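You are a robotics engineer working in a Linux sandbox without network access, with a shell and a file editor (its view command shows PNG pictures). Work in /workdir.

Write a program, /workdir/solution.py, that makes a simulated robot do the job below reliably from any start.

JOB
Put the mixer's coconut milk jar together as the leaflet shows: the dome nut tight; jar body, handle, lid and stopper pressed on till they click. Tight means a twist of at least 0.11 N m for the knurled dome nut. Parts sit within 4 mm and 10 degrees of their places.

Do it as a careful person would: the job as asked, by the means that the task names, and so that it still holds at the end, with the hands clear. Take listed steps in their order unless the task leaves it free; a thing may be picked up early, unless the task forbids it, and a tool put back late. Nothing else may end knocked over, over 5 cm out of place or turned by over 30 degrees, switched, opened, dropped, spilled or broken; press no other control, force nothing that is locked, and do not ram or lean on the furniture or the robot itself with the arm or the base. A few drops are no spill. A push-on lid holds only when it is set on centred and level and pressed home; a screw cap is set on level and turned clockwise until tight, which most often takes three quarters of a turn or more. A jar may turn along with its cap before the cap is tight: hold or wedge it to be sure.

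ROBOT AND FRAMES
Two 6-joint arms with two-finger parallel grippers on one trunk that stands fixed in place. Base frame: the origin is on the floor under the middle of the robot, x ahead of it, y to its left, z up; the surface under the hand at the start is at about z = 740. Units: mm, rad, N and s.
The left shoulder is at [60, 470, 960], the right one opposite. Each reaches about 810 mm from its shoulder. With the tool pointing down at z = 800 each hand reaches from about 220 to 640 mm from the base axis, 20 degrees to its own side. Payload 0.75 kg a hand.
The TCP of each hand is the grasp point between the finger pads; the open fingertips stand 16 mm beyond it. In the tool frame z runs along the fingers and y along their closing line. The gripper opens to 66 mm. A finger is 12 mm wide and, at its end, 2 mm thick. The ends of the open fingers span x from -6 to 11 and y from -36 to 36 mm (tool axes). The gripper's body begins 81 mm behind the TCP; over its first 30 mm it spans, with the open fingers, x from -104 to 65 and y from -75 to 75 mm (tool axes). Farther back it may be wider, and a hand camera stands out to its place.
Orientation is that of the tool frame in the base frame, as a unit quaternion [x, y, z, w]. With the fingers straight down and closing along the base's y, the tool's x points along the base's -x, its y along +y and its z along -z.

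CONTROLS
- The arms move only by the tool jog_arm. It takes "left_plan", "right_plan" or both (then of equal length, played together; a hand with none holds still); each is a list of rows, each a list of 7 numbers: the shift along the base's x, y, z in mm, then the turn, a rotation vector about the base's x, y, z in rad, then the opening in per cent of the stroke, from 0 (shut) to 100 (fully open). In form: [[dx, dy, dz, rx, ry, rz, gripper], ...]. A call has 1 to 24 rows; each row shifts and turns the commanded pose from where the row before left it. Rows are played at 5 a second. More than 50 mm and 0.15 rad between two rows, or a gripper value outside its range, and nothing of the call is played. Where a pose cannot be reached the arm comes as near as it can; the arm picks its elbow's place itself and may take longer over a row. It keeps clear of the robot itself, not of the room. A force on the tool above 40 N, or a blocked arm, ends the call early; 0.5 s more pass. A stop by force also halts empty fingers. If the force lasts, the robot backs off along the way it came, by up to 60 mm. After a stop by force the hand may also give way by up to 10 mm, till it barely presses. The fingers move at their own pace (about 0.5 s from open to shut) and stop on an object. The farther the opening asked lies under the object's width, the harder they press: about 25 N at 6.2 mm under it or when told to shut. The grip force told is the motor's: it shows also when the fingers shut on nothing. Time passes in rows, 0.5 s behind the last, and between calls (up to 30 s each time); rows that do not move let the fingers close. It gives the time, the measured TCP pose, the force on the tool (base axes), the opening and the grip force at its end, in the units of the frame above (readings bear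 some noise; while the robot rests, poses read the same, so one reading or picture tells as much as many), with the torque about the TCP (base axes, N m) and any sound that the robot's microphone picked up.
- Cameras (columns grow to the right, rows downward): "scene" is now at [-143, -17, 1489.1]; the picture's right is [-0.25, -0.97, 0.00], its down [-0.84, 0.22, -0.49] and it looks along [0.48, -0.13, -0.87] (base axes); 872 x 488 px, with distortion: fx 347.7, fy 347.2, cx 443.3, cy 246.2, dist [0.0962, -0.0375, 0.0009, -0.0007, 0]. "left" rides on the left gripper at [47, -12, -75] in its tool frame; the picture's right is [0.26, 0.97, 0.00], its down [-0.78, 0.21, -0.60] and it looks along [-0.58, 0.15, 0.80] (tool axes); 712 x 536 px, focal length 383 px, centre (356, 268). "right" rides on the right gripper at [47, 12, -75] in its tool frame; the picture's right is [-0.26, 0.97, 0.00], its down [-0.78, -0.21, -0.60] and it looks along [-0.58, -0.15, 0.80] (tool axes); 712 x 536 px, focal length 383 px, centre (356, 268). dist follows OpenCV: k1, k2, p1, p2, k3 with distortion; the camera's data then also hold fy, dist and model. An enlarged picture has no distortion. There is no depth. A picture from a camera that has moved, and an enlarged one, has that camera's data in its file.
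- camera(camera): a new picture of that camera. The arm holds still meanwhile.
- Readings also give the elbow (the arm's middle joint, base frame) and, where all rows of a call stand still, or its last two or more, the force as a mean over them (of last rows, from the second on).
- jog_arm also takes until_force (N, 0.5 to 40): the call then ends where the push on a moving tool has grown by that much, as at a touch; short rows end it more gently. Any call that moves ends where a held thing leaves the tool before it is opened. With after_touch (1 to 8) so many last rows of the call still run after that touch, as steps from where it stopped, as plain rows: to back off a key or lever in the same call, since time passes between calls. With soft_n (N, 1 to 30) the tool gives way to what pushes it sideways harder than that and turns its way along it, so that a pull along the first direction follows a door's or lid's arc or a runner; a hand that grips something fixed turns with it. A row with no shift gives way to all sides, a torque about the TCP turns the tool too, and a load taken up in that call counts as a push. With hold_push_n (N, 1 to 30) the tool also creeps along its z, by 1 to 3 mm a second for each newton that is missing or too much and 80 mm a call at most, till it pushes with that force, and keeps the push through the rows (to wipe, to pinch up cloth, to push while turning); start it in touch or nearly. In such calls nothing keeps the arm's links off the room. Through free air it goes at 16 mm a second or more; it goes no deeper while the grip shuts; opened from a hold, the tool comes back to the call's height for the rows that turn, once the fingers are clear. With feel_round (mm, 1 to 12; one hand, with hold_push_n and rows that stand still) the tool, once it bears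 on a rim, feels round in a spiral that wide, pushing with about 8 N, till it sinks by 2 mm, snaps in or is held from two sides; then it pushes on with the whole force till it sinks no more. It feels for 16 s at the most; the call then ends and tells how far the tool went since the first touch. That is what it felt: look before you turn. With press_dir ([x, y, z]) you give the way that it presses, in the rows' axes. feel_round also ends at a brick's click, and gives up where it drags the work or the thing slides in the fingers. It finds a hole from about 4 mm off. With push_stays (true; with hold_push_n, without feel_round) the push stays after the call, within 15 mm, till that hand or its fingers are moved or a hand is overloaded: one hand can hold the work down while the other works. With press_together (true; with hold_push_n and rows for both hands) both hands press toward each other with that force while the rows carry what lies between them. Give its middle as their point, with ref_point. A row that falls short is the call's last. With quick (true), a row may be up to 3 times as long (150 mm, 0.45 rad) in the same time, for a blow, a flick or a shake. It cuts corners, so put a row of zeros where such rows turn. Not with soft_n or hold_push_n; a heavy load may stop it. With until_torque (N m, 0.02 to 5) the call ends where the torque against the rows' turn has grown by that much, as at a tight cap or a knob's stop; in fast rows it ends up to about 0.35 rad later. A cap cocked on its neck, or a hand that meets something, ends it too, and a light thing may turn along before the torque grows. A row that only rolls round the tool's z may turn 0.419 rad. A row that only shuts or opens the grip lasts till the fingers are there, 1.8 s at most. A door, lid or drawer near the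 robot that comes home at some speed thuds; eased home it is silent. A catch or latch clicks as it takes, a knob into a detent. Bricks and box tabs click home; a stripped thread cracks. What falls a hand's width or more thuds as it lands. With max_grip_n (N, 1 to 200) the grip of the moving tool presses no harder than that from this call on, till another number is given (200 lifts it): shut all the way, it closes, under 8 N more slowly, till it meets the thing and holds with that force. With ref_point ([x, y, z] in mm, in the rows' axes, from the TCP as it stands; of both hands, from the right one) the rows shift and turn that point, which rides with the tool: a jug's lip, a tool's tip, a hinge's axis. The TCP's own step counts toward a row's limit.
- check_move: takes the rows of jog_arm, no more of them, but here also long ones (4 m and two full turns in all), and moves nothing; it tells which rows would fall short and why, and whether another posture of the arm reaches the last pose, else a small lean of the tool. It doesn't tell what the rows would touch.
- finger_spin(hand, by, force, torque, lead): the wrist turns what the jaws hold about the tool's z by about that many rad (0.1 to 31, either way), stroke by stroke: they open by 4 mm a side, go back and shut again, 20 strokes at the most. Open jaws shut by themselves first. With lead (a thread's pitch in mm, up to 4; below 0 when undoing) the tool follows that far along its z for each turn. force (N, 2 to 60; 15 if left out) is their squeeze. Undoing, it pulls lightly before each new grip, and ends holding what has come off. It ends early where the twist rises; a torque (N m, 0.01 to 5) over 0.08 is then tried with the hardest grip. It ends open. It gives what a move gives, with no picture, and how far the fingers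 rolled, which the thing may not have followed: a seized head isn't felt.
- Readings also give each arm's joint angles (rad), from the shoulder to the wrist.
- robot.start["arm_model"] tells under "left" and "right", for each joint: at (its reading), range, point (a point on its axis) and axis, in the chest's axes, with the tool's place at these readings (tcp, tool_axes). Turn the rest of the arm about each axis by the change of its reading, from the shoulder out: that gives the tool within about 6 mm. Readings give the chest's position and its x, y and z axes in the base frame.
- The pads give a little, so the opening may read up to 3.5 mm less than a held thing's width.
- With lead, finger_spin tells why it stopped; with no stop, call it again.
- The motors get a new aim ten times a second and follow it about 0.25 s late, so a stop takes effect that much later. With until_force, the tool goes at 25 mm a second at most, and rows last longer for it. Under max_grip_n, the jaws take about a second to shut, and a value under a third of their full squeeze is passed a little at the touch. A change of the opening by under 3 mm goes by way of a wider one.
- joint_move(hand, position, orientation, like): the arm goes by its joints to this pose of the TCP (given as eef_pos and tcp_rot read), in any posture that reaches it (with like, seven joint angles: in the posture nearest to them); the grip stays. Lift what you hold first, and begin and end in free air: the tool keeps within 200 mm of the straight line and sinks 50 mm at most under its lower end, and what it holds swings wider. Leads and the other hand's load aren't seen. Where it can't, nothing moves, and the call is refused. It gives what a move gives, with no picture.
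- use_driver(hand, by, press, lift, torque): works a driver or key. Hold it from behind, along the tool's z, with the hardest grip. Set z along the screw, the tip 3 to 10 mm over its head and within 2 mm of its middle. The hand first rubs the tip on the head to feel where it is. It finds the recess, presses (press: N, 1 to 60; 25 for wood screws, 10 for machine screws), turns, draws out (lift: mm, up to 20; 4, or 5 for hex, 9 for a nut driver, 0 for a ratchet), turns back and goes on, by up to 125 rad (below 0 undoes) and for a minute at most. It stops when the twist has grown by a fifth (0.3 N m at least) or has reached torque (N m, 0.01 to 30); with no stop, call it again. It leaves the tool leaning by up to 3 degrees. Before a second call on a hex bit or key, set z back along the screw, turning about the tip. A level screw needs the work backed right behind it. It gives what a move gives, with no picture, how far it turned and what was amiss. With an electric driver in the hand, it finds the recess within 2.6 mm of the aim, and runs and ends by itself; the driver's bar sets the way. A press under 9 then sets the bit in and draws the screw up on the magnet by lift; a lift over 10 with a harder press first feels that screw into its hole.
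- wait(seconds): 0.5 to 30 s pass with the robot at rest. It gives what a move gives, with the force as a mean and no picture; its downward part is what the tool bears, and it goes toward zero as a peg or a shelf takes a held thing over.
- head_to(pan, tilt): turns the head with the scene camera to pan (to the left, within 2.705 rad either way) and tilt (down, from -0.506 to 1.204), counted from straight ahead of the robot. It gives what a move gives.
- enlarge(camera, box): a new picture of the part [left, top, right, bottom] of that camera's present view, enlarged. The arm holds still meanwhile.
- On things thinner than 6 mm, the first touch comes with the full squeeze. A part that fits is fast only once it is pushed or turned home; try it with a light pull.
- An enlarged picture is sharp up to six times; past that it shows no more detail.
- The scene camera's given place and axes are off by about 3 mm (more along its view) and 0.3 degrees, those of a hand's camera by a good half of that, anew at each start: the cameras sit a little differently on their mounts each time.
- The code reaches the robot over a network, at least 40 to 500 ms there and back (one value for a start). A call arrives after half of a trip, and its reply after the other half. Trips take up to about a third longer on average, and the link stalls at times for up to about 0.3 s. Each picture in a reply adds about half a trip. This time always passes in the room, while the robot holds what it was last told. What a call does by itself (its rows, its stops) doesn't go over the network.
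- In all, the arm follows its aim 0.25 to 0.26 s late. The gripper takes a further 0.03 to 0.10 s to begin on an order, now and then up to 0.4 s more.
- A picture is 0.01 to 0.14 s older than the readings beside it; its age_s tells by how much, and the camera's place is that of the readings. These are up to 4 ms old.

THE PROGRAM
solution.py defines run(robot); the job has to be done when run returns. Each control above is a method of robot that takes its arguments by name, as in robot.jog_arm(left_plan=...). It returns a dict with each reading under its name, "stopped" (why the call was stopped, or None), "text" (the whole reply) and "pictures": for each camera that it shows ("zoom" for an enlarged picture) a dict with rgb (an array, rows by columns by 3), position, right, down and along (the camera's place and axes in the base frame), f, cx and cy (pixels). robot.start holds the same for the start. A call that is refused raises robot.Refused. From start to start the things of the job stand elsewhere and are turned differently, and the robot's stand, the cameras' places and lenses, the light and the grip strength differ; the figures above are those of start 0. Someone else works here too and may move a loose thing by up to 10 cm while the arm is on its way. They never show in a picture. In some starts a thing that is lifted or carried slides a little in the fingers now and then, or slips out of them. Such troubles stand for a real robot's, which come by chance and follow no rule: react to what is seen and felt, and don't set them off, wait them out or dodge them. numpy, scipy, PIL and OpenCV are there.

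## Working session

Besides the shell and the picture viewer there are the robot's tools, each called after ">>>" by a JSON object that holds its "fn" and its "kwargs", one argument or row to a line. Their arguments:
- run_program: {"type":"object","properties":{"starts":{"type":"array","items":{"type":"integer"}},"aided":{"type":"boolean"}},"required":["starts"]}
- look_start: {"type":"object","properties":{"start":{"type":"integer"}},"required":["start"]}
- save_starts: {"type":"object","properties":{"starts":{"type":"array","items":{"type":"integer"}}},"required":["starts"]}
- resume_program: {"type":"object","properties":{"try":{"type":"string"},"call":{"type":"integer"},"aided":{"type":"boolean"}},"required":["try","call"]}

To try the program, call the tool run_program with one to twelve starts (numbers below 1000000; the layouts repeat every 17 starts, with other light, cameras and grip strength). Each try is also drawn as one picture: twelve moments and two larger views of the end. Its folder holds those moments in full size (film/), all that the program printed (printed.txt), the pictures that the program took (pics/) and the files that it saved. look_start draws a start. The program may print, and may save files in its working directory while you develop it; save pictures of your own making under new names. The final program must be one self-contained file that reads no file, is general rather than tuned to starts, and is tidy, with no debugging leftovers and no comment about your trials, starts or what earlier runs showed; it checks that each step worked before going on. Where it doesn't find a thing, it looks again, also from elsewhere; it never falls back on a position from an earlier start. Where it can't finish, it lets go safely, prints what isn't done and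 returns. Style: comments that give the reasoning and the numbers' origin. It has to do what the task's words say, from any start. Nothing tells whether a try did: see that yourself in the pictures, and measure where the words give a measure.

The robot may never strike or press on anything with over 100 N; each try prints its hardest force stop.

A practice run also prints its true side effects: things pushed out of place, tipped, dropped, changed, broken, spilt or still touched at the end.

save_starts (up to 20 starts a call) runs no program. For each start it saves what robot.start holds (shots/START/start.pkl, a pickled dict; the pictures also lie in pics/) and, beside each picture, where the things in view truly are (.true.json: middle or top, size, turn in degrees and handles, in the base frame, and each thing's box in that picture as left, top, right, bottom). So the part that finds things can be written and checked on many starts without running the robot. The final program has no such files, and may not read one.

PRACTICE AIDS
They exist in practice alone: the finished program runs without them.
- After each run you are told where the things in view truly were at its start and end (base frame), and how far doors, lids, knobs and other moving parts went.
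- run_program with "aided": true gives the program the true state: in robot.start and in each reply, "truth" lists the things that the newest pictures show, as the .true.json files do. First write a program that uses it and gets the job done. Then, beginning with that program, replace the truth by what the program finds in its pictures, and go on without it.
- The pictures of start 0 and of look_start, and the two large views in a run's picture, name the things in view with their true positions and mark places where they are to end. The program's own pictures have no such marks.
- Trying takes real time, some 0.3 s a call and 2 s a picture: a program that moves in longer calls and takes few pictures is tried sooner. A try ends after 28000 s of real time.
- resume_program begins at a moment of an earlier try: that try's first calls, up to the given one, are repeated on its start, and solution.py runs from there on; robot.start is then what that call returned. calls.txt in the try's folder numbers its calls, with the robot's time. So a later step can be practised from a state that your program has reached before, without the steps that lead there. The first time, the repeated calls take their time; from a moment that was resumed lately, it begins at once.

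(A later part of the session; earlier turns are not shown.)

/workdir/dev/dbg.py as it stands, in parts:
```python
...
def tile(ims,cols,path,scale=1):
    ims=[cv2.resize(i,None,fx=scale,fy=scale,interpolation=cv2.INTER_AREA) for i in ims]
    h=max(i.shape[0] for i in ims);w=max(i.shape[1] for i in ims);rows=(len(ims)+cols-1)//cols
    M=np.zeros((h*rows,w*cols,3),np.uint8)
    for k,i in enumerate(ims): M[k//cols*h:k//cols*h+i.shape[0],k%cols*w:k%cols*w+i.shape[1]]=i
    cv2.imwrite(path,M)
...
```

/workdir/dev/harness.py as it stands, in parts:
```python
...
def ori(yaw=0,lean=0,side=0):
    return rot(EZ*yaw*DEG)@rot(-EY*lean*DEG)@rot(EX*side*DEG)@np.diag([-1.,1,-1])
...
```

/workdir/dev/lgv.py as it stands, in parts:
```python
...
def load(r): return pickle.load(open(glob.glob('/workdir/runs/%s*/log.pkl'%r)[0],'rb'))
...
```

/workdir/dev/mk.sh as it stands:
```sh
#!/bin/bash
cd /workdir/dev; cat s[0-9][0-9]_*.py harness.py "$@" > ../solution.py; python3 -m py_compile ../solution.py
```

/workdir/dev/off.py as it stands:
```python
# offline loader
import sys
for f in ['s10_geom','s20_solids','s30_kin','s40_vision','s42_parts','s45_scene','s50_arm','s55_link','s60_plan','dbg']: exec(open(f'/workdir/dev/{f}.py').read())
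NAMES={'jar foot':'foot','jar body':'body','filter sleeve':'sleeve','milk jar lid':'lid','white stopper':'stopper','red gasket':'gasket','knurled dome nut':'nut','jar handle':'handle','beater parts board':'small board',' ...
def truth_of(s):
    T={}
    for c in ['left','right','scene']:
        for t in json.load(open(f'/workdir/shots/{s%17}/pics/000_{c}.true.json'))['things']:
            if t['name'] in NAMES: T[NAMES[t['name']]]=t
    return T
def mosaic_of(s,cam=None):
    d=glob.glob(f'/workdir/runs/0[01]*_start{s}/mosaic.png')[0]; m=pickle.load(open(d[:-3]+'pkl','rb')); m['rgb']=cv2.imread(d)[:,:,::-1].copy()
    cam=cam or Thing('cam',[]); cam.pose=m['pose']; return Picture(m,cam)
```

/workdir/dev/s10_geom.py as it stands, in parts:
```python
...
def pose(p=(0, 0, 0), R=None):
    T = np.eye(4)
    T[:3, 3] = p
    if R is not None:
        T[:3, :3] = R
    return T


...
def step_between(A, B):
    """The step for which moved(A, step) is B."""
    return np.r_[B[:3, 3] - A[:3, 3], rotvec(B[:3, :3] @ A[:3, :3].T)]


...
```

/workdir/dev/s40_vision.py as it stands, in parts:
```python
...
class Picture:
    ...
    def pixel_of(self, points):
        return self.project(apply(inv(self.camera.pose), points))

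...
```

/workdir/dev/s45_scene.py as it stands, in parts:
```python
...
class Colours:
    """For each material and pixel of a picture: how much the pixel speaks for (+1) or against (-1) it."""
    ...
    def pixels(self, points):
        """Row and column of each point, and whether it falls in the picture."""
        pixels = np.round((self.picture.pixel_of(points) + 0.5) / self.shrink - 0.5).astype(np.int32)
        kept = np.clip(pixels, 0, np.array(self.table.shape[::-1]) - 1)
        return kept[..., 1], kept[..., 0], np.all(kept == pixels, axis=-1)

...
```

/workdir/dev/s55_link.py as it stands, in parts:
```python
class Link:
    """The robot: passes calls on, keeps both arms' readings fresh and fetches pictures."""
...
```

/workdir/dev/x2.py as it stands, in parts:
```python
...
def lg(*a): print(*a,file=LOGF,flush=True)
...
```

```bash
cd /workdir/dev; cut -c1-230 ../runs/042_start31/log.txt | grep -v '^\[cp' | head -120
```

```text
SURVEY L1 #12 foot [ 471. -183.  779.] y59 t0; bush [ 293. -342.  763.] y-90 t0; four-a [ 293. -473.  763.] y-90 t0; spacer [ 357. -342.  763.] y-90 t0; two-ar [ 374. -473.  763.] y-90 t0; nut [ 508. -450.  762.] y0 t0; gasket [ 4
  L2 #14 r 5.5mm 3.7d | foot 0.75/242 0.2mm 0.2d  
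 INSPECT L3 #17 2s foot [ 471. -183.  779.] y59 t0 -> [ 471. -183.  779.] y89 t0 ['0.80 t0', '0.79 t0', '0.66 t0']  TRUE r foot [465, -181, 779] y-10.0 t0
 PLAN foot 4.6s cost 7.0 [('r', 93, 0, 0, [376.0, -135.0], [0.0, 0.0, 1.0])]
  L4 #20 r 1.3mm 0.2d | foot 0.62/591 1.8mm 0.8d  
  L5 #22 r 0.5mm 0.1d | foot 0.51/298 0.6mm 0.8d  
  L6 #25 r 2.0mm 0.2d | foot 0.47/257 0.8mm 0.3d  
  L7 #29 r 0.2mm 0.0d | foot 0.61/503 1.2mm 1.3d  
 TOOK w6.8 q [ 0.73  0.65  1.44 -0.03  1.09 -0.31] inhand [-0.7  0.5  3.1  0.2 -1.   1.1] [ 469. -182.  800.] y86 t0  TRUE r foot [464, -181, 802] y-9.0 t1
  L8 #32 r 0.4mm 0.1d | foot 0.64/492 0.2mm 0.3d  
  L9 #39 r 0.5mm 0.4d | foot 0.88/245 0.3mm 5.1d  
 INSPECT L10 #42 2s foot [ 377. -135.  779.] y85 t0 -> [ 377. -135.  779.] y97 t0 ['0.77 t0', '0.77 t0', '0.76 t0']  TRUE r foot [371, -135, 779] y-5.0 t0
===== bush #42 t80
 PLAN bush 4.3s cost 9.3 [('r', 507, 0, 0, [377.0, -135.0], [0.0, 0.0, 1.0])]
  L11 #45 r 3.1mm 0.2d | bush 0.66/328 0.9mm 3.9d  
  L12 #47 r 0.4mm 0.1d | bush 0.92/80 0.0mm 0.2d  
  L13 #50 r 0.2mm 0.1d | bush 0.93/101 0.2mm 0.1d  
  L14 #56 r 0.4mm 0.2d | bush 0.64/415 1.0mm 0.8d  
 TOOK w22.4 q [ 0.53  0.15  2.4  -0.04  0.59  0.05] inhand [ 0.4 -0.2 -1.3  0.3  0.3  0. ] [ 297. -339.  790.] y-94 t1  TRUE l bush [292, -338, 791] y-88.0 t1
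 INSERT q [ 0.84  0.53  1.55 -0.02  1.08 -0.11]
  L15 #59 r 0.9mm 0.2d | foot 0.63/274 0.9mm 0.5d | bush 0.58/356 0.3mm 0.6d off [-1.9  3.  54.8] rot [0.  0.8 0. ]  TRUE r foot [371, -135, 779] y-5.0 t0 | l bush [368, -132, 835] y-63.0 t0
  L16 #62 r 0.4mm 0.0d | foot 0.61/259 0.5mm 0.4d | bush 0.62/348 0.1mm 0.1d off [-0.2 -0.7 50.4] rot [-0.1  0.  -0. ]  TRUE r foot [371, -135, 779] y-5.0 t0 | l bush [370, -136, 830] y-62.0 t1
  L17 #67 r 0.1mm 0.1d | foot 0.61/255 0.2mm 0.2d | bush 0.61/354 0.0mm 0.2d off [ 0.5  0.3 49.8] rot [ 0.2 -0.3 -0. ]  TRUE r foot [371, -135, 779] y-5.0 t0 | l bush [370, -135, 830] y-63.0 t1
  L18 #70 r 0.1mm 0.1d | foot 0.63/294 0.3mm 1.5d | bush 0.63/336 0.3mm 0.5d off [-1.2 -0.8 36.9] rot [-0.5  0.6 -0. ]  TRUE r foot [371, -135, 779] y-5.0 t0 | l bush [369, -136, 816] y-63.0 t0
  L19 #76 r 0.1mm 0.0d | foot 0.64/282 0.2mm 0.2d | bush 0.62/339 0.0mm 0.2d off [-0.4  0.1 36.8] rot [-0.1  0.3  0. ]  TRUE r foot [371, -135, 779] y-5.0 t0 | l bush [370, -135, 817] y-63.0 t0
  L20 #79 r 0.2mm 0.0d | foot 0.65/338 0.1mm 0.5d | bush 0.63/308 0.2mm 0.2d off [ 0.5  0.4 26.2] rot [-0.   0.3  0. ]  TRUE r foot [371, -135, 779] y-5.0 t0 | l bush [370, -135, 806] y-62.0 t1
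  L21 #87 r 0.1mm 0.1d | foot 0.66/710 0.9mm 0.8d | bush 0.67/249 1.2mm 0.7d off [ 0.5 -0.2 -1.1] rot [-0.2  0.3 -0. ]  TRUE r foot [370, -136, 779] y-5.0 t0 | l bush [370, -137, 778] y-62.0 t0
 DONE ((np.float64(0.6743120049103044), np.float64(249.94999999999953)), array([ 0.48, -0.15, -1.1 ]), 0.3559715270508592)  TRUE r foot [370, -136, 779] y-5.0 t0 | l bush [370, -137, 778] y-62.0 t0
===== four-armed beater #87 t136
 PLAN four-armed beater 0.3s cost 7.6 [('r', 8, 10, 10, [376.0, -136.0], [0.0, 0.0, 1.0])]
  L22 #90 r 0.1mm 0.1d | four-a 0.78/260 0.7mm 0.1d  
  L23 #92 r 0.5mm 0.2d | four-a 0.81/80 0.3mm 0.2d  
  L24 #94 r 0.7mm 0.1d | four-a 0.66/87 0.4mm 0.2d  
  L25 #98 r 0.4mm 0.0d | four-a 0.73/276 1.0mm 1.0d  
 TOOK w25.1 q [-0.09  0.13  2.43  0.12  0.74  0.52] inhand [ 0.5  0.1  1.1 -0.4  0.8 -0.2] [ 292. -473.  787.] y-89 t1  TRUE beater [288, -471, 789] y-90.0 t1
 INSERT q [ 0.84  0.62  1.37 -0.05  1.33 -0.06]
  L26 #101 r 1.8mm 0.1d | foot 0.56/360 0.0mm 0.8d | four-a 0.72/227 0.3mm 0.1d off [-3.6  0.2 49. ] rot [-0.4  0.   0.9]  TRUE r foot [370, -136, 779] y-5.0 t0 | beater [367, -136, 835] y5.0 t1
  L27 #104 r 0.3mm 0.1d | foot 0.53/357 0.5mm 0.3d | four-a 0.76/217 0.1mm 0.1d off [ 0.3  0.1 39.6] rot [-0.4  0.1 -0.3]  TRUE r foot [370, -136, 779] y-5.0 t0 | beater [371, -136, 826] y4.0 t1
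  L28 #107 r 0.6mm 0.1d | foot 0.56/339 0.7mm 1.6d | four-a 0.71/191 0.1mm 0.4d off [ 0.3 -0.1 28.5] rot [ 0.2  0.2 -1.6]  TRUE r foot [370, -136, 779] y-5.0 t0 | beater [370, -136, 815] y4.0 t1
  L29 #110 r 0.3mm 0.1d | foot 0.56/322 0.2mm 0.1d | four-a 0.70/184 0.1mm 0.2d off [ 0.5  0.1 20.3] rot [ 0.1 -0.2 -0.5]  TRUE r foot [370, -136, 779] y-5.0 t0 | beater [370, -136, 807] y6.0 t1
  L30 #118 r 1.6mm 0.4d | foot 0.69/716 0.2mm 4.8d | four-a 0.71/213 0.3mm 0.5d off [0.2 0.2 0.1] rot [ 0.1 -0.3  0.4]  TRUE r foot [371, -136, 779] y-3.0 t0 | beater [371, -136, 787] y2.0 t0
 DONE ((np.float64(0.7087069491657548), np.float64(213.9999999999999)), array([0.23, 0.16, 0.12]), 0.3138091415535533)  TRUE r foot [371, -136, 779] y-3.0 t0 | beater [371, -136, 787] y2.0 t0
===== spacer #118 t174
 PLAN spacer 4.7s cost 7.8 [('r', 507, 0, 0, [376.0, -136.0], [0.0, 0.0, 1.0])]
  L31 #121 r 1.2mm 0.2d | foot 0.96/16 1.4mm 1.9d | spacer 0.94/207 1.4mm 0.7d  
  L32 #123 r 0.6mm 0.1d | spacer 0.97/43 0.7mm 0.0d  
  L33 #125 r 0.7mm 0.1d | spacer 0.95/57 0.3mm 0.0d  
  L34 #129 r 0.3mm 0.0d | spacer 0.57/284 0.8mm 1.5d  
 TOOK w17.2 q [ 0.43  0.28  2.17 -0.04  0.71 -0.12] inhand [-0.4  0.2  0.1 -0.7 -1.5 -0.1] [ 360. -341.  788.] y-90 t2  TRUE spacer [355, -340, 789] y-81.0 t0
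 INSERT q [ 0.84  0.53  1.53 -0.05  1.13  0.  ]
  L35 #132 r 0.5mm 0.1d | foot 0.65/223 1.0mm 1.5d | spacer 0.63/227 0.4mm 1.3d off [-1.3  0.6 38.9] rot [ 1.1 -0.9 -0. ]  TRUE r foot [371, -136, 779] y-3.0 t0 | spacer [369, -136, 836] y-64.0 t2
  L36 #135 r 0.1mm 0.0d | foot 0.64/222 0.3mm 0.2d | spacer 0.64/216 0.4mm 0.4d off [-0.2 -0.9 32. ] rot [ 0.3 -0.2 -0. ]  TRUE r foot [371, -136, 779] y-3.0 t0 | spacer [370, -137, 829] y-64.0 t3
  L37 #139 r 0.1mm 0.1d | foot 0.66/220 0.4mm 0.2d | spacer 0.66/217 0.4mm 1.0d off [-0.1  1.  32. ] rot [ 1.3 -0.6 -0. ]  TRUE r foot [371, -136, 779] y-3.0 t0 | spacer [370, -135, 829] y-64.0 t3
  L38 #143 r 0.1mm 0.0d | foot 0.64/223 0.4mm 0.3d | spacer 0.63/214 0.3mm 0.4d off [ 0.  -0.5 32.1] rot [ 1.3 -0.5 -0. ]  TRUE r foot [371, -136, 779] y-3.0 t0 | spacer [370, -137, 830] y-64.0 t3
  L39 #146 r 0.2mm 0.1d | foot 0.66/252 0.1mm 0.8d | spacer 0.59/194 0.2mm 0.6d off [ 0.8 -0.3 20.3] rot [0.  0.4 0. ]  TRUE r foot [371, -136, 779] y-3.0 t0 | spacer [370, -137, 818] y-64.0 t5
  L40 #152 r 0.2mm 0.1d | foot 0.66/260 0.7mm 0.0d | spacer 0.69/186 1.2mm 0.8d off [ 0.4 -0.1 19.6] rot [-0.5  0.2 -0. ]  TRUE r foot [371, -136, 779] y-3.0 t0 | spacer [370, -136, 818] y-64.0 t5
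  L41 #155 r 0.2mm 0.1d | foot 0.70/313 1.0mm 0.4d | spacer 0.70/166 0.1mm 0.3d off [0.8 0.9 8.8] rot [-0.4 -0.1 -0. ]  TRUE r foot [371, -136, 779] y-3.0 t0 | spacer [370, -135, 807] y-64.0 t4
  L42 #163 r 0.6mm 0.3d | foot 0.72/654 0.2mm 0.4d | spacer 0.90/190 0.8mm 1.9d off [ 0.1  0.4 -0.6] rot [ 1.1 -1.5 -0. ]  TRUE r foot [370, -136, 779] y-3.0 t0 | spacer [370, -136, 795] y-64.0 t0
 DONE ((np.float64(0.9011086056916741), np.float64(190.4499999999996)), array([ 0.11,  0.38, -0.65]), 1.8567009646812513)  TRUE r foot [370, -136, 779] y-3.0 t0 | spacer [370, -136, 795] y-64.0 t0
===== two-armed beater #163 t227
 PLAN two-armed beater 1.2s cost 7.4 [('r', 4, 0, 0, [376.0, -137.0], [0.0, 0.0, 1.0])]
  L43 #166 r 1.6mm 0.2d | two-ar 0.70/153 0.4mm 0.6d  
  L44 #168 r 0.3mm 0.1d | two-ar 0.81/51 0.3mm 0.5d  
  L45 #170 r 0.3mm 0.1d | two-ar 0.78/56 0.2mm 0.1d  
  L46 #174 r 0.3mm 0.1d | two-ar 0.76/181 0.7mm 1.6d  
 TOOK w17.6 q [ 0.    0.24  2.24 -0.03  0.69  1.54] inhand [ 0.8 -0.1 -0.3  0.4 -0.5 -0.8] [ 373. -470.  790.] y-90 t1  TRUE beater [369, -469, 790] y-90.0 t0
 INSERT q [ 0.84  0.52  1.54 -0.03  1.11 -0.79]
  L47 #178 r 1.4mm 0.3d | foot 0.59/367 0.1mm 0.0d | two-ar 0.87/187 0.4mm 0.7d off [-0.6 -0.4 29.8] rot [-0.1 -0.7 -0.3]  TRUE r foot [370, -136, 779] y-3.0 t0 | beater [370, -137, 835] y92.0 t1
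  L48 #181 r 0.2mm 0.1d | foot 0.58/361 0.2mm 0.1d | two-ar 0.87/193 0.2mm 0.7d off [ 0.3  0.6 23.7] rot [ 0.  -0.7  0.1]  TRUE r foot [370, -136, 779] y-3.0 t0 | beater [371, -136, 829] y92.0 t2
  L49 #184 r 0.2mm 0.1d | foot 0.59/361 0.2mm 0.4d | two-ar 0.89/192 0.2mm 1.1d off [-0.9 -0.4 12.6] rot [-0.1 -1.2  0.5]  TRUE r foot [370, -136, 779] y-3.0 t0 | beater [369, -137, 818] y92.0 t2
  L50 #190 r 0.2mm 0.0d | foot 0.58/338 0.2mm 0.0d | two-ar 0.88/194 0.2mm 0.6d off [ 0.7  1.  12.2] rot [ 0.6 -2.1 -0.1]  TRUE r foot [370, -136, 779] y-3.0 t0 | beater [371, -136, 817] y91.0 t2
  L51 #196 r 0.1mm 0.0d | foot 0.58/357 0.3mm 0.1d | two-ar 0.90/193 0.1mm 0.6d off [-0.  -0.4 12.4] rot [ 0.3 -2.6  0.2]  TRUE r foot [370, -136, 779] y-3.0 t0 | beater [370, -137, 818] y91.0 t2
  L52 #199 r 0.5mm 0.1d | foot 0.62/347 0.3mm 0.3d | two-ar 0.89/166 0.0mm 0.3d off [-0.1  0.3  1.3] rot [-0.  -0.3  0.3]  TRUE r foot [370, -136, 779] y-3.0 t0 | beater [370, -136, 806] y91.0 t5
  L53 #207 r 0.7mm 0.1d | foot 0.67/755 0.1mm 0.3d | two-ar 0.76/133 0.8mm 0.7d off [ 0.  -0.5 -0.7] rot [-0.6 -0.1  0.1]  TRUE r foot [370, -137, 779] y-3.0 t0 | beater [370, -137, 803] y91.0 t0
 DONE ((np.float64(0.756551258373452), np.float64(133.25)), array([ 0.04, -0.5 , -0.66]), 0.5962414176352709)  TRUE r foot [370, -137, 779] y-3.0 t0 | beater [370, -137, 803] y91.0 t0
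===== nut #207 t286
  L54 #209 r 1.6mm 0.3d | nut 0.74/21 0.9mm 0.0d  
 INSPECT L55 #212 4s nut [ 506. -450.  762.] y0 t0 -> [ 507. -450.  762.] y0 t0 ['0.67 t0', '0.67 t0', '0.67 t0', '0.68 t0']  TRUE me nut [502, -448, 762] y5.0 t0
 PLAN nut 1.6s cost 7.0 [('r', 227, 0, 0, [376.0, -137.0], [0.0, 0.0, 1.0])]
  L56 #215 r 0.7mm 0.1d | nut 0.63/158 0.6mm 1.4d  
  L57 #217 r 0.5mm 0.1d | nut 0.65/32 0.5mm 0.0d  
  L58 #219 r 0.4mm 0.0d | nut 0.76/41 0.2mm 0.0d  
  L59 #223 r 0.3mm 0.0d | nut 0.52/182 1.2mm 0.4d  
 TOOK w24.0 q [ 0.07  0.57  1.67 -0.04  0.93  0.  ] inhand [-0.5  0.   0.1 -0.2  0.1  0.3] [ 505. -450.  787.] y1 t0  TRUE me nut [501, -448, 789] y6.0 t0
 INSERT q [ 0.84  0.49  1.57 -0.04  1.09 -0.27]
  L60 #226 r 0.5mm 0.2d | foot 0.70/192 0.4mm 0.4d | nut 0.61/169 0.1mm 0.2d off [-1.1  1.6 26.2] rot [ 0.6 -0.2  0. ]  TRUE r foot [370, -137, 779] y-3.0 t0 | me nut [369, -135, 846] y65.0 t1
  L61 #229 r 0.3mm 0.1d | foot 0.72/213 0.1mm 0.1d | nut 0.67/179 0.1mm 0.1d off [ 0.5 -0.3 16.1] rot [ 0.1 -0.1 -0. ]  TRUE r foot [370, -137, 779] y-3.0 t0 | me nut [370, -137, 835] y65.0 t0
  L62 #235 r 0.1mm 0.1d | foot 0.69/213 0.2mm 0.2d | nut 0.69/183 0.0mm 0.1d off [-0.4  0.  15.9] rot [0.3 0.1 0. ]  TRUE r foot [370, -137, 779] y-3.0 t0 | me nut [369, -137, 835] y65.0 t0
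  L63 #238 r 0.2mm 0.1d | foot 0.64/207 1.3mm 0.3d | nut 0.67/174 0.2mm 0.4d off [0.4 0.2 3.4] rot [ 0.1 -0.2 -0. ]  TRUE r foot [369, -138, 779] y-3.0 t0 | me nut [369, -138, 823] y65.0 t0
  roll 2.8 {'force': 3} twist 0.092 z 829.0 w 24.0 [ 0.  -0.7  4.1]
  roll -2.7 {} twist 0.119 z 829.9 w 39.2 [-1.7 -3.  -1.3]
  L64 #246 r 0.7mm 0.2d | foot 0.65/250 0.8mm 0.0d | nut 0.72/177 0.8mm 0.1d off [0.  0.1 4.2] rot [-0.1 -0.   0. ]  TRUE r foot [369, -138, 779] y-4.0 t0 | me nut [369, -138, 822] y-109.0 t0
  roll 2.8 {'force': 3} twist 0.102 z 828.6 w 22.4 [3.5 3.7 7. ]
  roll -2.7 {} twist 0.069 z 829.2 w 38.7 [-2.6 -3.8 -1.8]
  L65 #255 r 0.8mm 0.2d | foot 0.61/246 0.7mm 0.9d | nut 0.70/177 0.6mm 0.0d off [0.  0.  3.7] rot [-0.1  0.   0. ]  TRUE r foot [367, -138, 779] y-5.0 t0 | me nut [367, -138, 822] y-52.0 t0
  roll 2.8 {'force': 3} twist 0.082 z 828.0 w 22.7 [-0.4 -2.8  5.9]
  roll -2.7 {} twist 0.079 z 828.7 w 38.9 [-2.3 -3.5 -1.2]
  L66 #265 r 0.9mm 0.2d | foot 0.62/239 1.4mm 1.8d | nut 0.75/175 0.6mm 0.1d off [0.  0.  3.1] rot [-0.2  0.   0. ]  TRUE r foot [366, -138, 779] y-7.0 t0 | me nut [366, -138, 821] y-4.0 t0
  roll 2.8 {'force': 3} twist 0.098 z 826.7 w 22.4 [ 0.5 -0.6  4.4]
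  roll -2.7 {} twist 0.089 z 827.5 w 38.7 [-1.1 -2.  -0.8]
  L67 #275 r 1.3mm 0.3d | foot 0.63/234 1.3mm 1.4d | nut 0.77/177 0.8mm 0.1d off [0.  0.  2.2] rot [-0.3  0.1  0. ]  TRUE r foot [365, -139, 779] y-8.0 t0 | me nut [365, -139, 820] y41.0 t0
  roll 2.8 {'force': 10} twist 0.123 z 824.9 w 22.4 [ 0.3 -1.2  8.2]
  roll -2.7 {} twist 0.127 z 825.9 w 38.4 [-1.  -1.6 -2.6]
  L68 #284 r 0.6mm 0.3d | foot 0.64/242 0.1mm 0.2d | nut 0.74/177 0.8mm 0.1d off [0.  0.1 1.4] rot [-0.3  0.2  0. ]  TRUE r foot [365, -138, 779] y-8.0 t0 | me nut [365, -138, 819] y87.0 t0
  roll 2.8 {'force': 10} twist 0.109 z 829.1 w 23.4 [ 0.2 -1.3 11.1]
  roll -2.7 {} twist 0.139 z 829.5 w 38.2 [-3.3 -3.9  0.4]
  L69 #295 r 0.5mm 0.2d | foot 0.61/235 0.4mm 0.2d | nut 0.71/175 0.7mm 0.0d off [0.1 0.1 0.7] rot [-0.4  0.2  0. ]  TRUE r foot [365, -139, 779] y-8.0 t0 | me nut [365, -139, 818] y132.0 t0
  roll 2.8 {'force': 10} twist 0.041 z 828.3 w 23.4 [ 3.6  1.7 13.4]
  roll -2.7 {} twist 0.109 z 829.5 w 38.5 [-1.6 -3.3 -1.3]
  L70 #307 r 0.3mm 0.2d | foot 0.61/232 0.2mm 0.1d | nut 0.70/172 0.8mm 0.1d off [ 0.1  0.1 -0.1] rot [-0.5  0.3 -0. ]  TRUE r foot [365, -139, 779] y-8.0 t0 | me nut [365, -139, 817] y176.0 t0
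  roll 2.8 {'force': 10} twist 0.258 z 823.3 w 23.8 [-1.7 -3.1  8. ]
  roll -2.7 {} twist 0.059 z 823.7 w 38.6 [-4.5 -4.8 -0.9]
  L71 #318 r 0.5mm 0.2d | foot 0.15/205 0.1mm 0.1d | nut 0.17/209 0.2mm 0.0d off [ 0.1  0.1 -0.2] rot [-0.5  0.3 -0. ]  TRUE r foot [357, -140, 779] y-166.0 t0 | me nut [357, -140, 817] y-116.0 t0
SETBACK #318 the foot is not where it was @ ['fit_part', 'tighten', 'expect']
SURVEY L72 #328 foot [ 362. -140.  779.] y87 t0; nut [ 361. -140.  817.] y-119 t1; gasket [ 493. -544.  752.] y12 t13; sleeve [483. 262. 787.] y-20 t2; body [499.  14. 803.] y162 t1; handle [ 287. -187.  749.] y138 t60; lid [330. 
===== nut #328 t509
  L73 #330 r 0.7mm 0.2d | foot 0.74/228 1.6mm 1.9d | nut 0.33/20 0.1mm 0.0d off [-2.2  0.9 -0.2] rot [-0.5  0.3 -0. ]  TRUE r foot [357, -140, 779] y-166.0 t0 | me nut [357, -140, 817] y-116.0 t0
 INSPECT L74 #333 3s nut [ 361. -140.  817.] y-119 t1 -> [ 362. -140.  817.] y-119 t2 ['0.41 t2', '0.00 t0', '0.00 t0', '0.00 t0']  TRUE me nut [357, -140, 817] y-116.0 t0
 PLAN nut 6.5s cost 7.0 [('r', 612, 2, 0, [363.0, -141.0], [0.0, 0.0, 1.0])]
  L75 #336 r 0.6mm 0.1d | foot 0.62/203 0.2mm 1.0d | nut 0.24/97 6.6mm 1.6d off [5.7 2.2 0.6] rot [-0.3 -0.7 -0. ]  TRUE r foot [357, -140, 779] y-166.0 t0 | me nut [357, -140, 817] y-116.0 t0
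```

```bash
cd /workdir/dev; cut -c1-250 ../runs/042_start19/log.txt | grep -v '^\[cp' | sed -n '/===== nut/,$p' | grep -v '^  roll' | sed 's/TRUE r foot/T/' | awk '/===== gasket/{g=1} g||/SETBACK|INSPECT|PLAN|TOOK|DONE/' | cut -c1-210 | head -70
```

```text
 INSPECT L58 #233 4s nut [ 477. -156.  750.] y0 t0 -> [ 475. -152.  752.] y-101 t90 ['0.35 t91', '0.26 t5', '0.28 t6', '0.28 t6']  TRUE me nut [470, -154, 752] y-4.0 t86
 PLAN nut 1.6s cost 27.2 [('r', 638, 0, 0, [515.0, -231.0], [1.0, 0.0, 0.0]), ('r', 231, 50, 40, [460.0, -300.0], [0.0, 0.0, 1.0]), ('r', 157, 0, 0, [303.0, -44.0], [0.0, 0.0, 1.0])]
SETBACK #236 the nut is not where it was @ ['fit_part', 'fetch', 'take', 'expect']
 INSPECT L62 #250 4s nut [ 477. -153.  750.] y-0 t0 -> [ 475. -152.  752.] y82 t90 ['0.37 t92', '0.25 t5', '0.28 t7', '0.25 t3']  TRUE me nut [470, -154, 752] y-4.0 t86
 PLAN nut 2.6s cost 27.2 [('r', 638, 0, 0, [515.0, -231.0], [1.0, 0.0, 0.0]), ('r', 231, 50, 40, [460.0, -300.0], [0.0, 0.0, 1.0]), ('r', 157, 0, 0, [302.0, -44.0], [0.0, 0.0, 1.0])]
SETBACK #253 the nut is not where it was @ ['fit_part', 'fetch', 'take', 'expect']
 INSPECT L66 #267 3s nut [ 477. -153.  750.] y-0 t0 -> [ 475. -152.  752.] y82 t90 ['0.36 t92', '0.24 t5', '0.27 t7', '0.27 t7']  TRUE me nut [470, -154, 752] y-4.0 t86
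 PLAN nut 1.4s cost 27.2 [('r', 638, 0, 0, [515.0, -231.0], [1.0, 0.0, 0.0]), ('r', 231, 50, 40, [460.0, -300.0], [0.0, 0.0, 1.0]), ('r', 157, 0, 0, [302.0, -44.0], [0.0, 0.0, 1.0])]
SETBACK #270 the nut is not where it was @ ['fit_part', 'fetch', 'take', 'expect']
 INSPECT L70 #284 3s nut [ 476. -152.  750.] y0 t0 -> [ 475. -153.  752.] y84 t90 ['0.36 t92', '0.23 t1', '0.24 t5', '0.26 t6']  TRUE me nut [470, -154, 752] y-4.0 t86
 PLAN nut 1.5s cost 27.2 [('r', 638, 0, 0, [407.0, -130.0], [1.0, 0.0, 0.0]), ('r', 231, 50, 40, [460.0, -300.0], [0.0, 0.0, 1.0]), ('r', 157, 0, 0, [302.0, -44.0], [0.0, 0.0, 1.0])]
 TOOK w23.4 q [ 0.67  0.8   1.26 -0.04  1.09 -0.85] inhand [-0.5  0.1  0.9 -0.2  0.9 -2.3] [ 476. -152.  776.] y107 t90  TRUE me nut [471, -152, 778] y-4.0 t86
 INSPECT L78 #313 3s nut [ 415. -136.  752.] y150 t90 -> [ 414. -134.  752.] y-31 t90 ['0.30 t87', '0.25 t94', '0.19 t3', '0.21 t99']  TRUE me nut [408, -133, 752] y-119.0 t86
 PLAN nut 1.6s cost 27.2 [('r', 236, 0, 0, [544.0, -245.0], [1.0, 0.0, 0.0]), ('r', 231, 50, 40, [460.0, -300.0], [0.0, 0.0, 1.0]), ('r', 157, 0, 0, [303.0, -44.0], [0.0, 0.0, 1.0])]
SETBACK #316 the nut is not where it was @ ['fit_part', 'fetch', 'take', 'expect']
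 INSPECT L82 #330 2s nut [ 413. -136.  752.] y142 t90 -> [ 413. -136.  752.] y-30 t90 ['0.32 t87', '0.29 t98', '0.17 t7', '0.21 t173']  TRUE me nut [408, -133, 752] y-119.0 t86
 PLAN nut 1.5s cost 27.2 [('r', 236, 0, 0, [514.0, -170.0], [1.0, 0.0, 0.0]), ('r', 231, 50, 40, [460.0, -300.0], [0.0, 0.0, 1.0]), ('r', 157, 0, 0, [302.0, -44.0], [0.0, 0.0, 1.0])]
SETBACK #333 the nut is not where it was @ ['fit_part', 'fetch', 'take', 'expect']
 INSPECT L86 #347 3s nut [ 413. -136.  752.] y148 t90 -> [ 414. -138.  750.] y-29 t97 ['0.33 t97', '0.29 t86', '0.21 t8', '0.25 t92']  TRUE me nut [408, -133, 752] y-119.0 t86
 PLAN nut 1.6s cost 27.3 [('r', 638, 7, 0, [515.0, -231.0], [1.0, 0.0, 0.0]), ('r', 231, 50, 40, [460.0, -300.0], [0.0, 0.0, 1.0]), ('r', 157, 0, 0, [302.0, -44.0], [0.0, 0.0, 1.0])]
 TOOK w23.1 q [0.74 0.72 1.42 0.04 1.06 1.16] inhand [ -2.1  -0.6   1.4  -0.2 -11.8  -0.3] [ 418. -138.  779.] y148 t83  TRUE me nut [410, -133, 782] y-116.0 t86
 INSPECT L95 #375 2s nut [ 518. -239.  764.] y-62 t90 -> [ 517. -237.  764.] y-45 t90 ['0.40 t89', '0.38 t91', '0.38 t91', '0.24 t7']  TRUE me nut [513, -234, 764] y-145.0 t86
 PLAN nut 1.9s cost 20.2 [('r', 231, 50, 40, [445.0, -315.0], [0.0, 0.0, 1.0]), ('r', 192, 0, 0, [302.0, -44.0], [0.0, 0.0, 1.0])]
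 TOOK w23.2 q [ 0.8   0.92  1.26 -0.94  1.35  2.1 ] inhand [ 0.8 -0.6  1.6  2.   1.3 -0.4] [ 519. -237.  790.] y-29 t89  TRUE me nut [513, -234, 790] y-146.0 t86
 INSPECT L103 #403 2s nut [ 443. -317.  762.] y30 t0 -> [ 444. -317.  762.] y30 t0 ['0.65 t1', '0.65 t1', '0.65 t1', '0.66 t1']  TRUE me nut [440, -315, 762] y-38.0 t0
 PLAN nut 2.0s cost 7.0 [('r', 192, 0, 0, [302.0, -44.0], [0.0, 0.0, 1.0])]
 TOOK w23.7 q [ 0.4   0.49  1.82 -0.03  0.85  0.04] inhand [-0.1 -0.1  1.5  0.   0.6  0.2] [ 444. -316.  786.] y29 t0  TRUE me nut [441, -314, 788] y-37.0 t0
 DONE ((np.float64(0.6361071464731065), np.float64(110.75)), array([-0.16,  0.06, -1.17]), 1.2621974664240059)  T [289, -48, 779] y47.0 t0 | me nut [289, -48, 817] y158.0 t0
===== gasket #522 t676
  L121 #524 r 0.9mm 0.5d | foot 0.95/46 2.0mm 1.4d | gasket 0.98/160 0.9mm 1.3d  
 INSPECT L122 #527 1s gasket [ 538. -418.  756.] y54 t1 -> [ 538. -418.  756.] y1 t0 ['0.94 t0', '0.93 t0']  TRUE gasket [536, -416, 756] y146.0 t0
 PLAN gasket 6.5s cost 18.8 [('r', 328, 40, 40, [295.0, -49.0], [0.0, 0.0, 1.0])]
  L123 #531 r 0.5mm 0.1d | gasket 0.91/387 0.3mm 1.7d  
  L124 #533 r 0.1mm 0.0d | gasket 0.95/165 0.3mm 2.9d  
  L125 #537 r 0.6mm 0.1d | gasket 0.94/137 0.9mm 3.0d  
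  L126 #544 r 0.1mm 0.0d | gasket 0.89/236 3.2mm 3.1d  
 TOOK w6.5 q [-0.17  0.85  1.34  0.52  1.48  0.67] inhand [-1.5 -0.3 -2.3 -2.7 -0.7  1. ] [ 536. -421.  780.] y-8 t1  TRUE gasket [533, -419, 780] y141.0 t1
 INSERT q [ 1.35  0.84  1.18 -0.77  1.36 -1.18]
  L127 #548 r 0.5mm 0.3d | foot 0.70/234 0.8mm 6.6d | gasket 0.88/241 0.7mm 1.3d off [-0.4  1.7 51.1] rot [ 0.6  0.7 -0. ]  T [289, -48, 779] y47.0 t0 | gasket [289, -47, 825] y1.0 t0
  L128 #551 r 0.2mm 0.0d | foot 0.72/208 0.1mm 8.2d | gasket 0.88/244 0.1mm 0.5d off [-0.4  1.6 45.5] rot [ 0.6  1.  -0. ]  T [289, -48, 779] y47.0 t0 | gasket [289, -47, 819] y1.0 t0
  L129 #557 r 0.1mm 0.1d | foot 0.63/247 0.2mm 11.3d | gasket 0.87/245 0.2mm 0.5d off [ 0.9  0.7 51.6] rot [0.3 0.2 0. ]  T [289, -48, 779] y47.0 t0 | gasket [290, -48, 826] y1.0 t1
  L130 #560 r 0.3mm 0.0d | foot 0.68/255 0.1mm 11.8d | gasket 0.87/242 0.1mm 0.6d off [ 0.1 -0.2 51.8] rot [ 0.   0.8 -0. ]  T [289, -48, 779] y47.0 t0 | gasket [289, -48, 826] y1.0 t1
  L131 #563 r 0.1mm 0.1d | foot 0.70/241 0.2mm 12.1d | gasket 0.87/244 0.1mm 0.4d off [-0.   0.5 46.3] rot [ 0.6  0.6 -0. ]  T [289, -48, 779] y47.0 t0 | gasket [289, -48, 820] y1.0 t1
  L132 #566 r 0.2mm 0.0d | foot 0.77/239 0.2mm 12.6d | gasket 0.87/246 0.1mm 0.4d off [ 0.1 -0.9 52.1] rot [ 0.1  0.7 -0. ]  T [289, -48, 779] y47.0 t0 | gasket [289, -49, 826] y1.0 t1
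  L133 #572 r 0.2mm 0.0d | foot 0.77/228 0.1mm 7.0d | gasket 0.86/248 0.1mm 0.3d off [ 0.6  3.6 71.9] rot [ 1.6 -0.4  0. ]  T [289, -48, 779] y47.0 t0 | gasket [290, -45, 845] y1.0 t2
  L134 #578 r 0.5mm 0.1d | foot 0.81/217 0.4mm 7.1d | gasket 0.87/246 0.1mm 0.3d off [ 0.9  2.  78.3] rot [ 0.9 -0.3  0. ]  T [289, -48, 779] y47.0 t0 | gasket [290, -46, 852] y1.0 t2
  L135 #581 r 0.1mm 0.1d | foot 0.71/219 0.5mm 10.7d | gasket 0.87/247 0.1mm 0.5d off [-0.8  1.3 46.8] rot [1.5 0.  0. ]  T [289, -48, 779] y47.0 t0 | gasket [289, -47, 820] y2.0 t2
  L136 #584 r 0.2mm 0.1d | foot 0.63/228 0.4mm 10.9d | gasket 0.87/246 0.1mm 0.4d off [-0.1  1.3 51.7] rot [ 0.8 -0.2  0. ]  T [289, -48, 779] y47.0 t0 | gasket [289, -47, 826] y2.0 t1
  L137 #590 r 0.2mm 0.1d | foot 0.76/233 0.4mm 6.7d | gasket 0.87/249 0.1mm 0.4d off [ 1.7  3.2 69.1] rot [ 1.4 -0.3  0. ]  T [289, -48, 779] y47.0 t0 | gasket [291, -46, 842] y2.0 t2
  L138 #596 r 0.2mm 0.1d | foot 0.72/228 0.0mm 4.9d | gasket 0.86/245 0.1mm 0.5d off [ 1.4 -0.6 71.1] rot [0.4 0.1 0. ]  T [289, -48, 779] y47.0 t0 | gasket [290, -49, 844] y2.0 t1
  L139 #599 r 0.2mm 0.1d | foot 0.71/238 0.1mm 12.0d | gasket 0.86/247 0.1mm 0.4d off [ 0.3 -1.4 46.5] rot [1.4 0.2 0. ]  T [289, -48, 779] y47.0 t0 | gasket [289, -50, 820] y2.0 t1
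  L140 #602 r 0.1mm 0.0d | foot 0.72/237 0.1mm 8.1d | gasket 0.86/251 0.0mm 0.4d off [ 0.5 -4.  53. ] rot [0.8 0.1 0. ]  T [289, -48, 779] y47.0 t0 | gasket [289, -52, 827] y2.0 t1
  L141 #608 r 0.1mm 0.1d | foot 0.76/229 0.2mm 7.5d | gasket 0.85/251 0.1mm 0.4d off [-0.7  0.7 62.7] rot [ 0.8 -0.1  0. ]  T [289, -48, 779] y47.0 t0 | gasket [288, -47, 836] y3.0 t1
  L142 #614 r 0.2mm 0.1d | foot 0.75/232 0.4mm 3.8d | gasket 0.86/250 0.1mm 0.4d off [-0.8  2.9 70.5] rot [ 1.2 -0.2  0. ]  T [289, -48, 779] y47.0 t0 | gasket [288, -46, 844] y3.0 t2
  L143 #617 r 0.1mm 0.0d | foot 0.74/221 0.2mm 9.2d | gasket 0.86/251 0.1mm 0.2d off [-3.4 -3.4 47. ] rot [ 1.3 -0.   0. ]  T [289, -48, 779] y47.0 t0 | gasket [286, -52, 821] y3.0 t1
  L144 #620 r 0.1mm 0.0d | foot 0.76/226 0.1mm 9.1d | gasket 0.87/253 0.0mm 0.4d off [-2.9 -4.8 54.4] rot [0.4 0.1 0. ]  T [289, -48, 779] y47.0 t0 | gasket [286, -53, 828] y3.0 t1
  L145 #626 r 0.3mm 0.1d | foot 0.80/229 0.3mm 8.7d | gasket 0.86/252 0.1mm 0.3d off [-0.8  1.2 67. ] rot [ 0.8 -0.3  0. ]  T [289, -48, 779] y47.0 t0 | gasket [288, -47, 840] y3.0 t2
  L146 #632 r 0.2mm 0.1d | foot 0.83/226 0.2mm 9.0d | gasket 0.86/251 0.0mm 0.4d off [ 0.6  1.9 72.4] rot [ 0.7 -0.1  0. ]  T [289, -48, 779] y47.0 t0 | gasket [289, -47, 846] y2.0 t1
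  L147 #635 r 0.3mm 0.0d | foot 0.77/230 0.2mm 8.0d | gasket 0.86/250 0.2mm 0.5d off [-2.  -5.3 48.8] rot [0.9 0.  0. ]  T [289, -48, 779] y47.0 t0 | gasket [287, -53, 822] y2.0 t1
  L148 #638 r 0.1mm 0.0d | foot 0.76/222 0.2mm 7.6d | gasket 0.87/252 0.1mm 0.4d off [-2.1 -7.9 53.9] rot [ 0.   0.2 -0. ]  T [289, -48, 779] y47.0 t0 | gasket [287, -56, 828] y2.0 t1
  L149 #644 r 0.3mm 0.1d | foot 0.75/224 0.3mm 2.4d | gasket 0.87/256 0.1mm 0.4d off [ 1.3 -2.1 65.5] rot [ 0.8 -0.4  0. ]  T [289, -48, 779] y47.0 t0 | gasket [290, -50, 839] y2.0 t2
  L150 #650 r 0.2mm 0.0d | foot 0.73/236 0.4mm 1.8d | gasket 0.87/253 0.1mm 0.4d off [ 1.   1.8 73.2] rot [ 1.2 -0.1  0. ]  T [289, -48, 779] y47.0 t0 | gasket [290, -46, 847] y2.0 t2
  L151 #653 r 0.3mm 0.0d | foot 0.74/230 0.5mm 7.6d | gasket 0.86/253 0.1mm 0.3d off [-3.1 -7.1 47.1] rot [ 1.5 -0.   0. ]  T [289, -48, 779] y47.0 t0 | gasket [286, -55, 821] y1.0 t2
  L152 #656 r 0.2mm 0.0d | foot 0.77/216 0.3mm 7.7d | gasket 0.86/252 0.0mm 0.3d off [-2.4 -7.6 54.7] rot [ 0.   0.3 -0. ]  T [289, -48, 779] y47.0 t0 | gasket [287, -55, 828] y2.0 t1
  L153 #662 r 0.4mm 0.1d | foot 0.76/239 0.3mm 9.1d | gasket 0.86/255 0.1mm 0.3d off [ 1.6  5.2 69.8] rot [ 1.4 -0.4  0. ]  T [289, -48, 779] y47.0 t0 | gasket [290, -43, 843] y2.0 t2
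  L154 #668 r 0.2mm 0.1d | foot 0.76/226 0.2mm 7.1d | gasket 0.87/253 0.0mm 0.4d off [ 0.6  2.1 72. ] rot [0.2 0.1 0. ]  T [289, -48, 779] y47.0 t0 | gasket [290, -46, 846] y2.0 t1
  L155 #671 r 0.2mm 0.0d | foot 0.70/247 0.2mm 8.2d | gasket 0.87/255 0.1mm 0.3d off [-3.6 -7.4 46.7] rot [0.9 0.3 0. ]  T [289, -48, 779] y47.0 t0 | gasket [286, -56, 820] y1.0 t1
  L156 #674 r 0.1mm 0.0d | foot 0.71/240 0.2mm 6.0d | gasket 0.87/255 0.2mm 0.5d off [-5.2 -9.3 54.2] rot [0.8 0.7 0. ]  T [289, -48, 779] y47.0 t0 | gasket [284, -57, 828] y1.0 t0
  L157 #680 r 0.3mm 0.0d | foot 0.80/208 0.4mm 4.7d | gasket 0.87/254 0.1mm 0.5d off [-2.4 -5.5 68.8] rot [0.7 0.  0. ]  T [289, -48, 779] y47.0 t0 | gasket [287, -54, 842] y0.0 t1
  L158 #686 r 0.2mm 0.1d | foot 0.77/214 0.1mm 6.5d | gasket 0.87/254 0.1mm 0.3d off [-2.5 -5.3 63.9] rot [-0.2  0.3 -0. ]  T [289, -48, 779] y47.0 t0 | gasket [286, -53, 838] y0.0 t1
```

```bash
cd /workdir/dev; python3 - <<'E'
import pickle
L=pickle.load(open('/workdir/runs/042_start19/log.pkl','rb'))
import numpy as np
for i in (545,546,549,552,553,554,555,558,561):
    n,k,r=L[i]
    if n=='jog_arm':
        p=np.array(k['right_plan']); print(i,len(p),p[:,:6].sum(0).round(2),r['right_eef_pos'],r['right_contact_force'],r['right_elbow'],r['stopped'])
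print(L[549][2]['text'][:1500])
E
ls ../runs/042_start19/film
```

```text
545 24 [-7.534e+01  2.808e+02  6.710e+01 -2.600e-01 -4.300e-01  2.460e+00] [423.0, -168.6, 864.5] [-6.5, -7.4, 0.5] [227.4, -292.7, 1145.5] None
546 14 [-1.2421e+02  1.6305e+02 -2.8500e+01 -3.8000e-01 -1.3000e-01  1.3000e+00] [302.1, -1.5, 841.2] [1.2, 2.2, 2.6] [116.2, -214.5, 1116.7] None
549 3 [ 7.100e-01  3.200e-01 -2.752e+01 -1.000e-02 -2.000e-02 -0.000e+00] [302.3, -1.5, 835.6] [-0.6, 2.1, 1.8] [115.5, -212.8, 1116.0] None
552 1 [3.080e+00 2.320e+00 3.072e+01 1.000e-02 0.000e+00 0.000e+00] [302.3, -3.8, 845.5] [-0.7, -1.7, -4.6] [118.9, -213.5, 1116.1] None
553 1 [ -2.4   -0.69 -11.08  -0.    -0.02   0.  ] [304.0, -2.4, 845.9] [2.1, 6.4, 0.1] [117.1, -213.0, 1115.1] None
554 1 [-0.87 -0.14 -4.77 -0.   -0.    0.  ] [303.6, -2.7, 843.0] [1.5, 5.2, 1.1] [117.8, -214.5, 1115.9] None
555 1 [-0.34  1.47 -2.19  0.   -0.    0.  ] [302.8, -2.0, 841.9] [0.1, -7.3, 1.1] [115.0, -214.1, 1118.5] None
558 1 [1.230e+00 7.700e-01 1.106e+01 1.000e-02 1.000e-02 0.000e+00] [302.2, -2.8, 841.5] [2.2, 4.4, -4.0] [118.9, -210.6, 1114.9] None
561 14 [-2.330e+00 -1.450e+00 -4.793e+01 -1.000e-02 -1.000e-02  1.000e-02] [301.9, -2.1, 836.4] [-0.1, -0.7, 3.0] [113.9, -211.7, 1113.6] None
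clock: 721.3
left_eef_pos: [246.2, 460.8, 1060.3]
left_tcp_rot: [0.002, 1.0, -0.001, 0.001]
left_contact_force: [1.3, 0.1, 0.6]
left_wrist_torque: [0.01, -0.03, 0.03]
left_grip_width: 65.9
left_gripper_force: 0.0
left_joint angles: [0.045, -0.576, 0.0, 2.093, 0.002, 1.623, 0.042]
left_elbow: [-54.5, 474.2, 1245.0]
right_eef_pos: [302.3, -1.5, 835.6]
right_tcp_rot: [0.915, -0.159, 0.361, 0.081]
right_contact_force: [-0.6, 2.1, 1.8]
right_wrist_torque: [-0.07, 0.04, -0.04]
right_grip_width: 6.5
right_gripper_force: 33.5
right_joint angles: [1.353, 0.85, 0.0, 1.178, -0.768, 1.356, -1.176]
right_elbow: [115.5, -212.8, 1116.0]
right hand out of reach, approached as far as the arm can: row 1 (row 1: the arm would meet the robot's body; short by 3.0 mm and 0.0 rad)
right joints allow a turn about the tool's z of: [4.189, -1.745]
chest position: [-0.1, 0.2, 960.0]
chest axes: [[1.0, 0.0, 0.0], [0.0, 1.0, 0.0], [0.0, 0.0, 1.0]]
head pan, tilt: [-0.127, 0.85]
00_0s.png
01_60s.png
02_86s.png
03_130s.png
04_165s.png
05_222s.png
06_283s.png
07_367s.png
08_463s.png
09_634s.png
10_780s.png
11_924s.png
```

View /workdir/runs/042_start19/film.png

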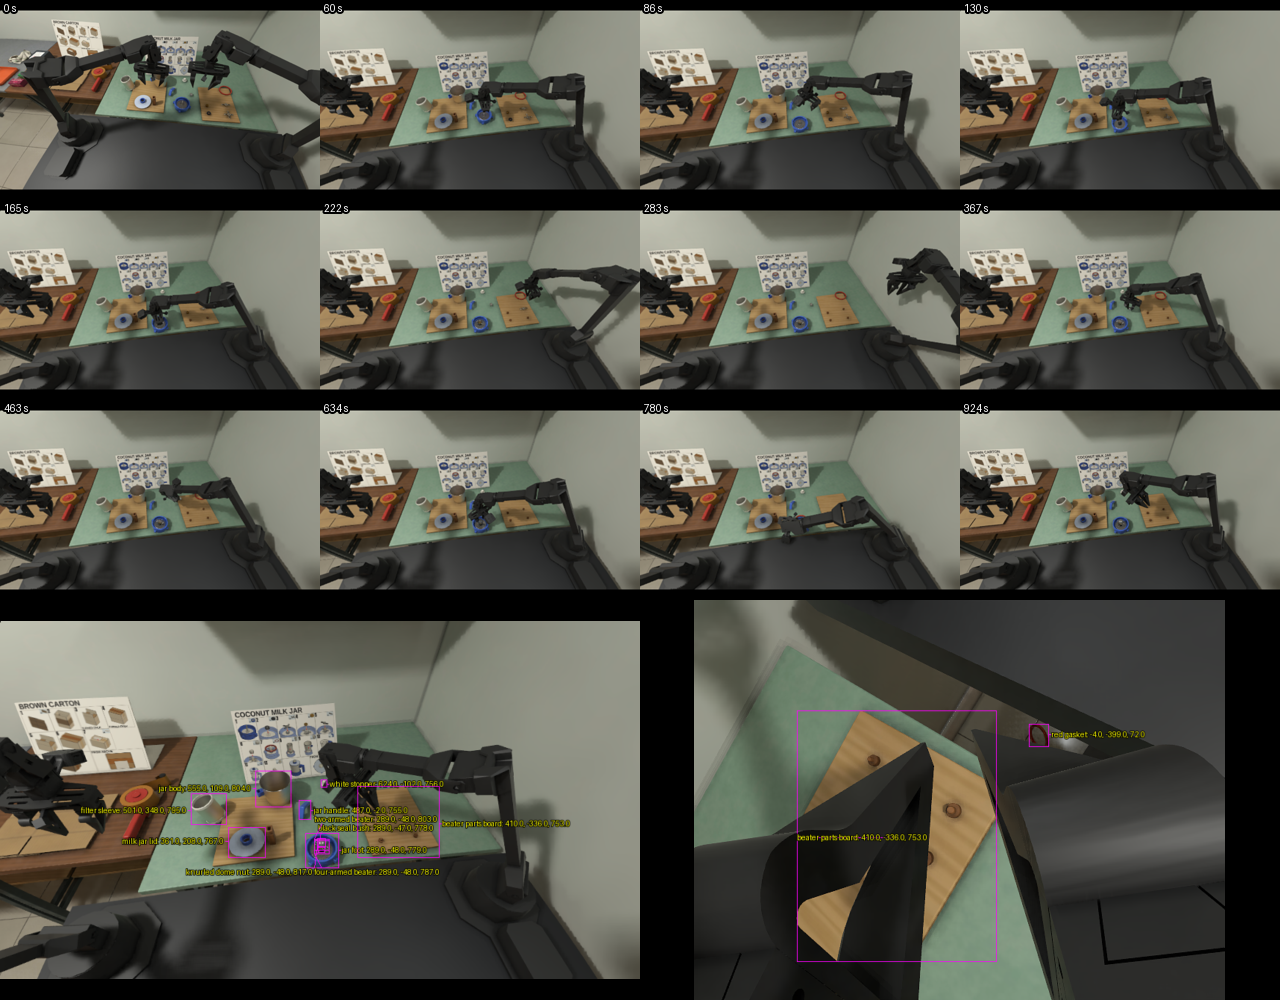

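```bash
cd /workdir/dev; cat > t1.py <<'E'
exec(open('/workdir/dev/off.py').read())
ims=[]
for s in range(17,34):
    P=mosaic_of(s); C=Colours(P)
    xs=np.arange(150,900,2.); ys=np.arange(600,-850,-2.)
    G=np.stack(np.meshgrid(xs,ys,indexing='ij'),-1); G=np.concatenate([G,np.full(G.shape[:2]+(1,),740.)],-1)[::-1]
    px=P.pixel_of(G).astype(np.float32)
    im=cv2.remap(P.rgb[:,:,::-1],px[...,0],px[...,1],cv2.INTER_AREA)
    r,c,ins=C.pixels(G); m=(C.table[r,c]*ins).astype(np.uint8)
    cs,_=cv2.findContours(m,0,1); im=im.copy(); cv2.drawContours(im,cs,-1,(0,0,255),2)
    print(s,[ (y,int(xs[::-1][np.flatnonzero(m[:,np.argmin(abs(ys-y))]).max()])) for y in (300,0,-200,-450) if m[:,np.argmin(abs(ys-y))].any()])
    ims.append(im)
tile(ims,4,'/tmp/m.png',0.55)
E
OMP_NUM_THREADS=1 python3 t1.py
cat > e30.py <<'E'
def main(rb):
    L=Link(rb); a=L.arms[0]
    import re
    def probe(T):
        s=step_between(a.command,T); r=rb.check_move(right_plan=[s.tolist()+[100]]); return r['text']
    first=True
    for y in (-100,):
      for x in (60,100,140,160,180,200,220,240,260):
        t=probe(pose([x,y,760],ori(0,0))); lg(x,y,t[:400].replace('\n',' / '))
    for x in (100,140,180,220,260,300):
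        t=probe(pose([x,-100,760],ori(180,0))); lg('180',x,t[:400].replace('\n',' / '))
    for x in (260,280,300,320,340,360):
        t=probe(pose([x,-100,760],ori(0,40))); lg('lean',x,t[:400].replace('\n',' / '))
        t=probe(pose([x,-100,760],ori(0,-40))); lg('lean-',x,t[:400].replace('\n',' / '))
E
./mk.sh e30.py
```

```text
17 [(300, 226), (0, 224), (-200, 224), (-450, 224)]
18 [(300, 230), (0, 230), (-200, 230), (-450, 230)]
19 [(300, 232), (0, 232), (-200, 232), (-450, 232)]
20 [(300, 278), (0, 278), (-200, 278), (-450, 280)]
21 [(300, 280), (0, 280), (-200, 280), (-450, 280)]
22 [(300, 228), (0, 230), (-200, 230), (-450, 232)]
23 [(300, 218), (0, 206), (-200, 198), (-450, 188)]
24 [(300, 218), (0, 208), (-200, 202), (-450, 194)]
25 [(300, 228), (0, 228), (-200, 228), (-450, 228)]
26 [(300, 228), (0, 224), (-200, 222), (-450, 220)]
27 [(300, 276), (0, 274), (-200, 274), (-450, 272)]
28 [(300, 236), (0, 236), (-200, 236), (-450, 234)]
29 [(300, 232), (0, 230), (-200, 230), (-450, 230)]
30 [(300, 218), (0, 208), (-200, 200), (-450, 190)]
31 [(300, 222), (0, 212), (-200, 204), (-450, 196)]
32 [(300, 274), (0, 276), (-200, 276), (-450, 278)]
33 [(300, 234), (0, 234), (-200, 234), (-450, 232)]
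```

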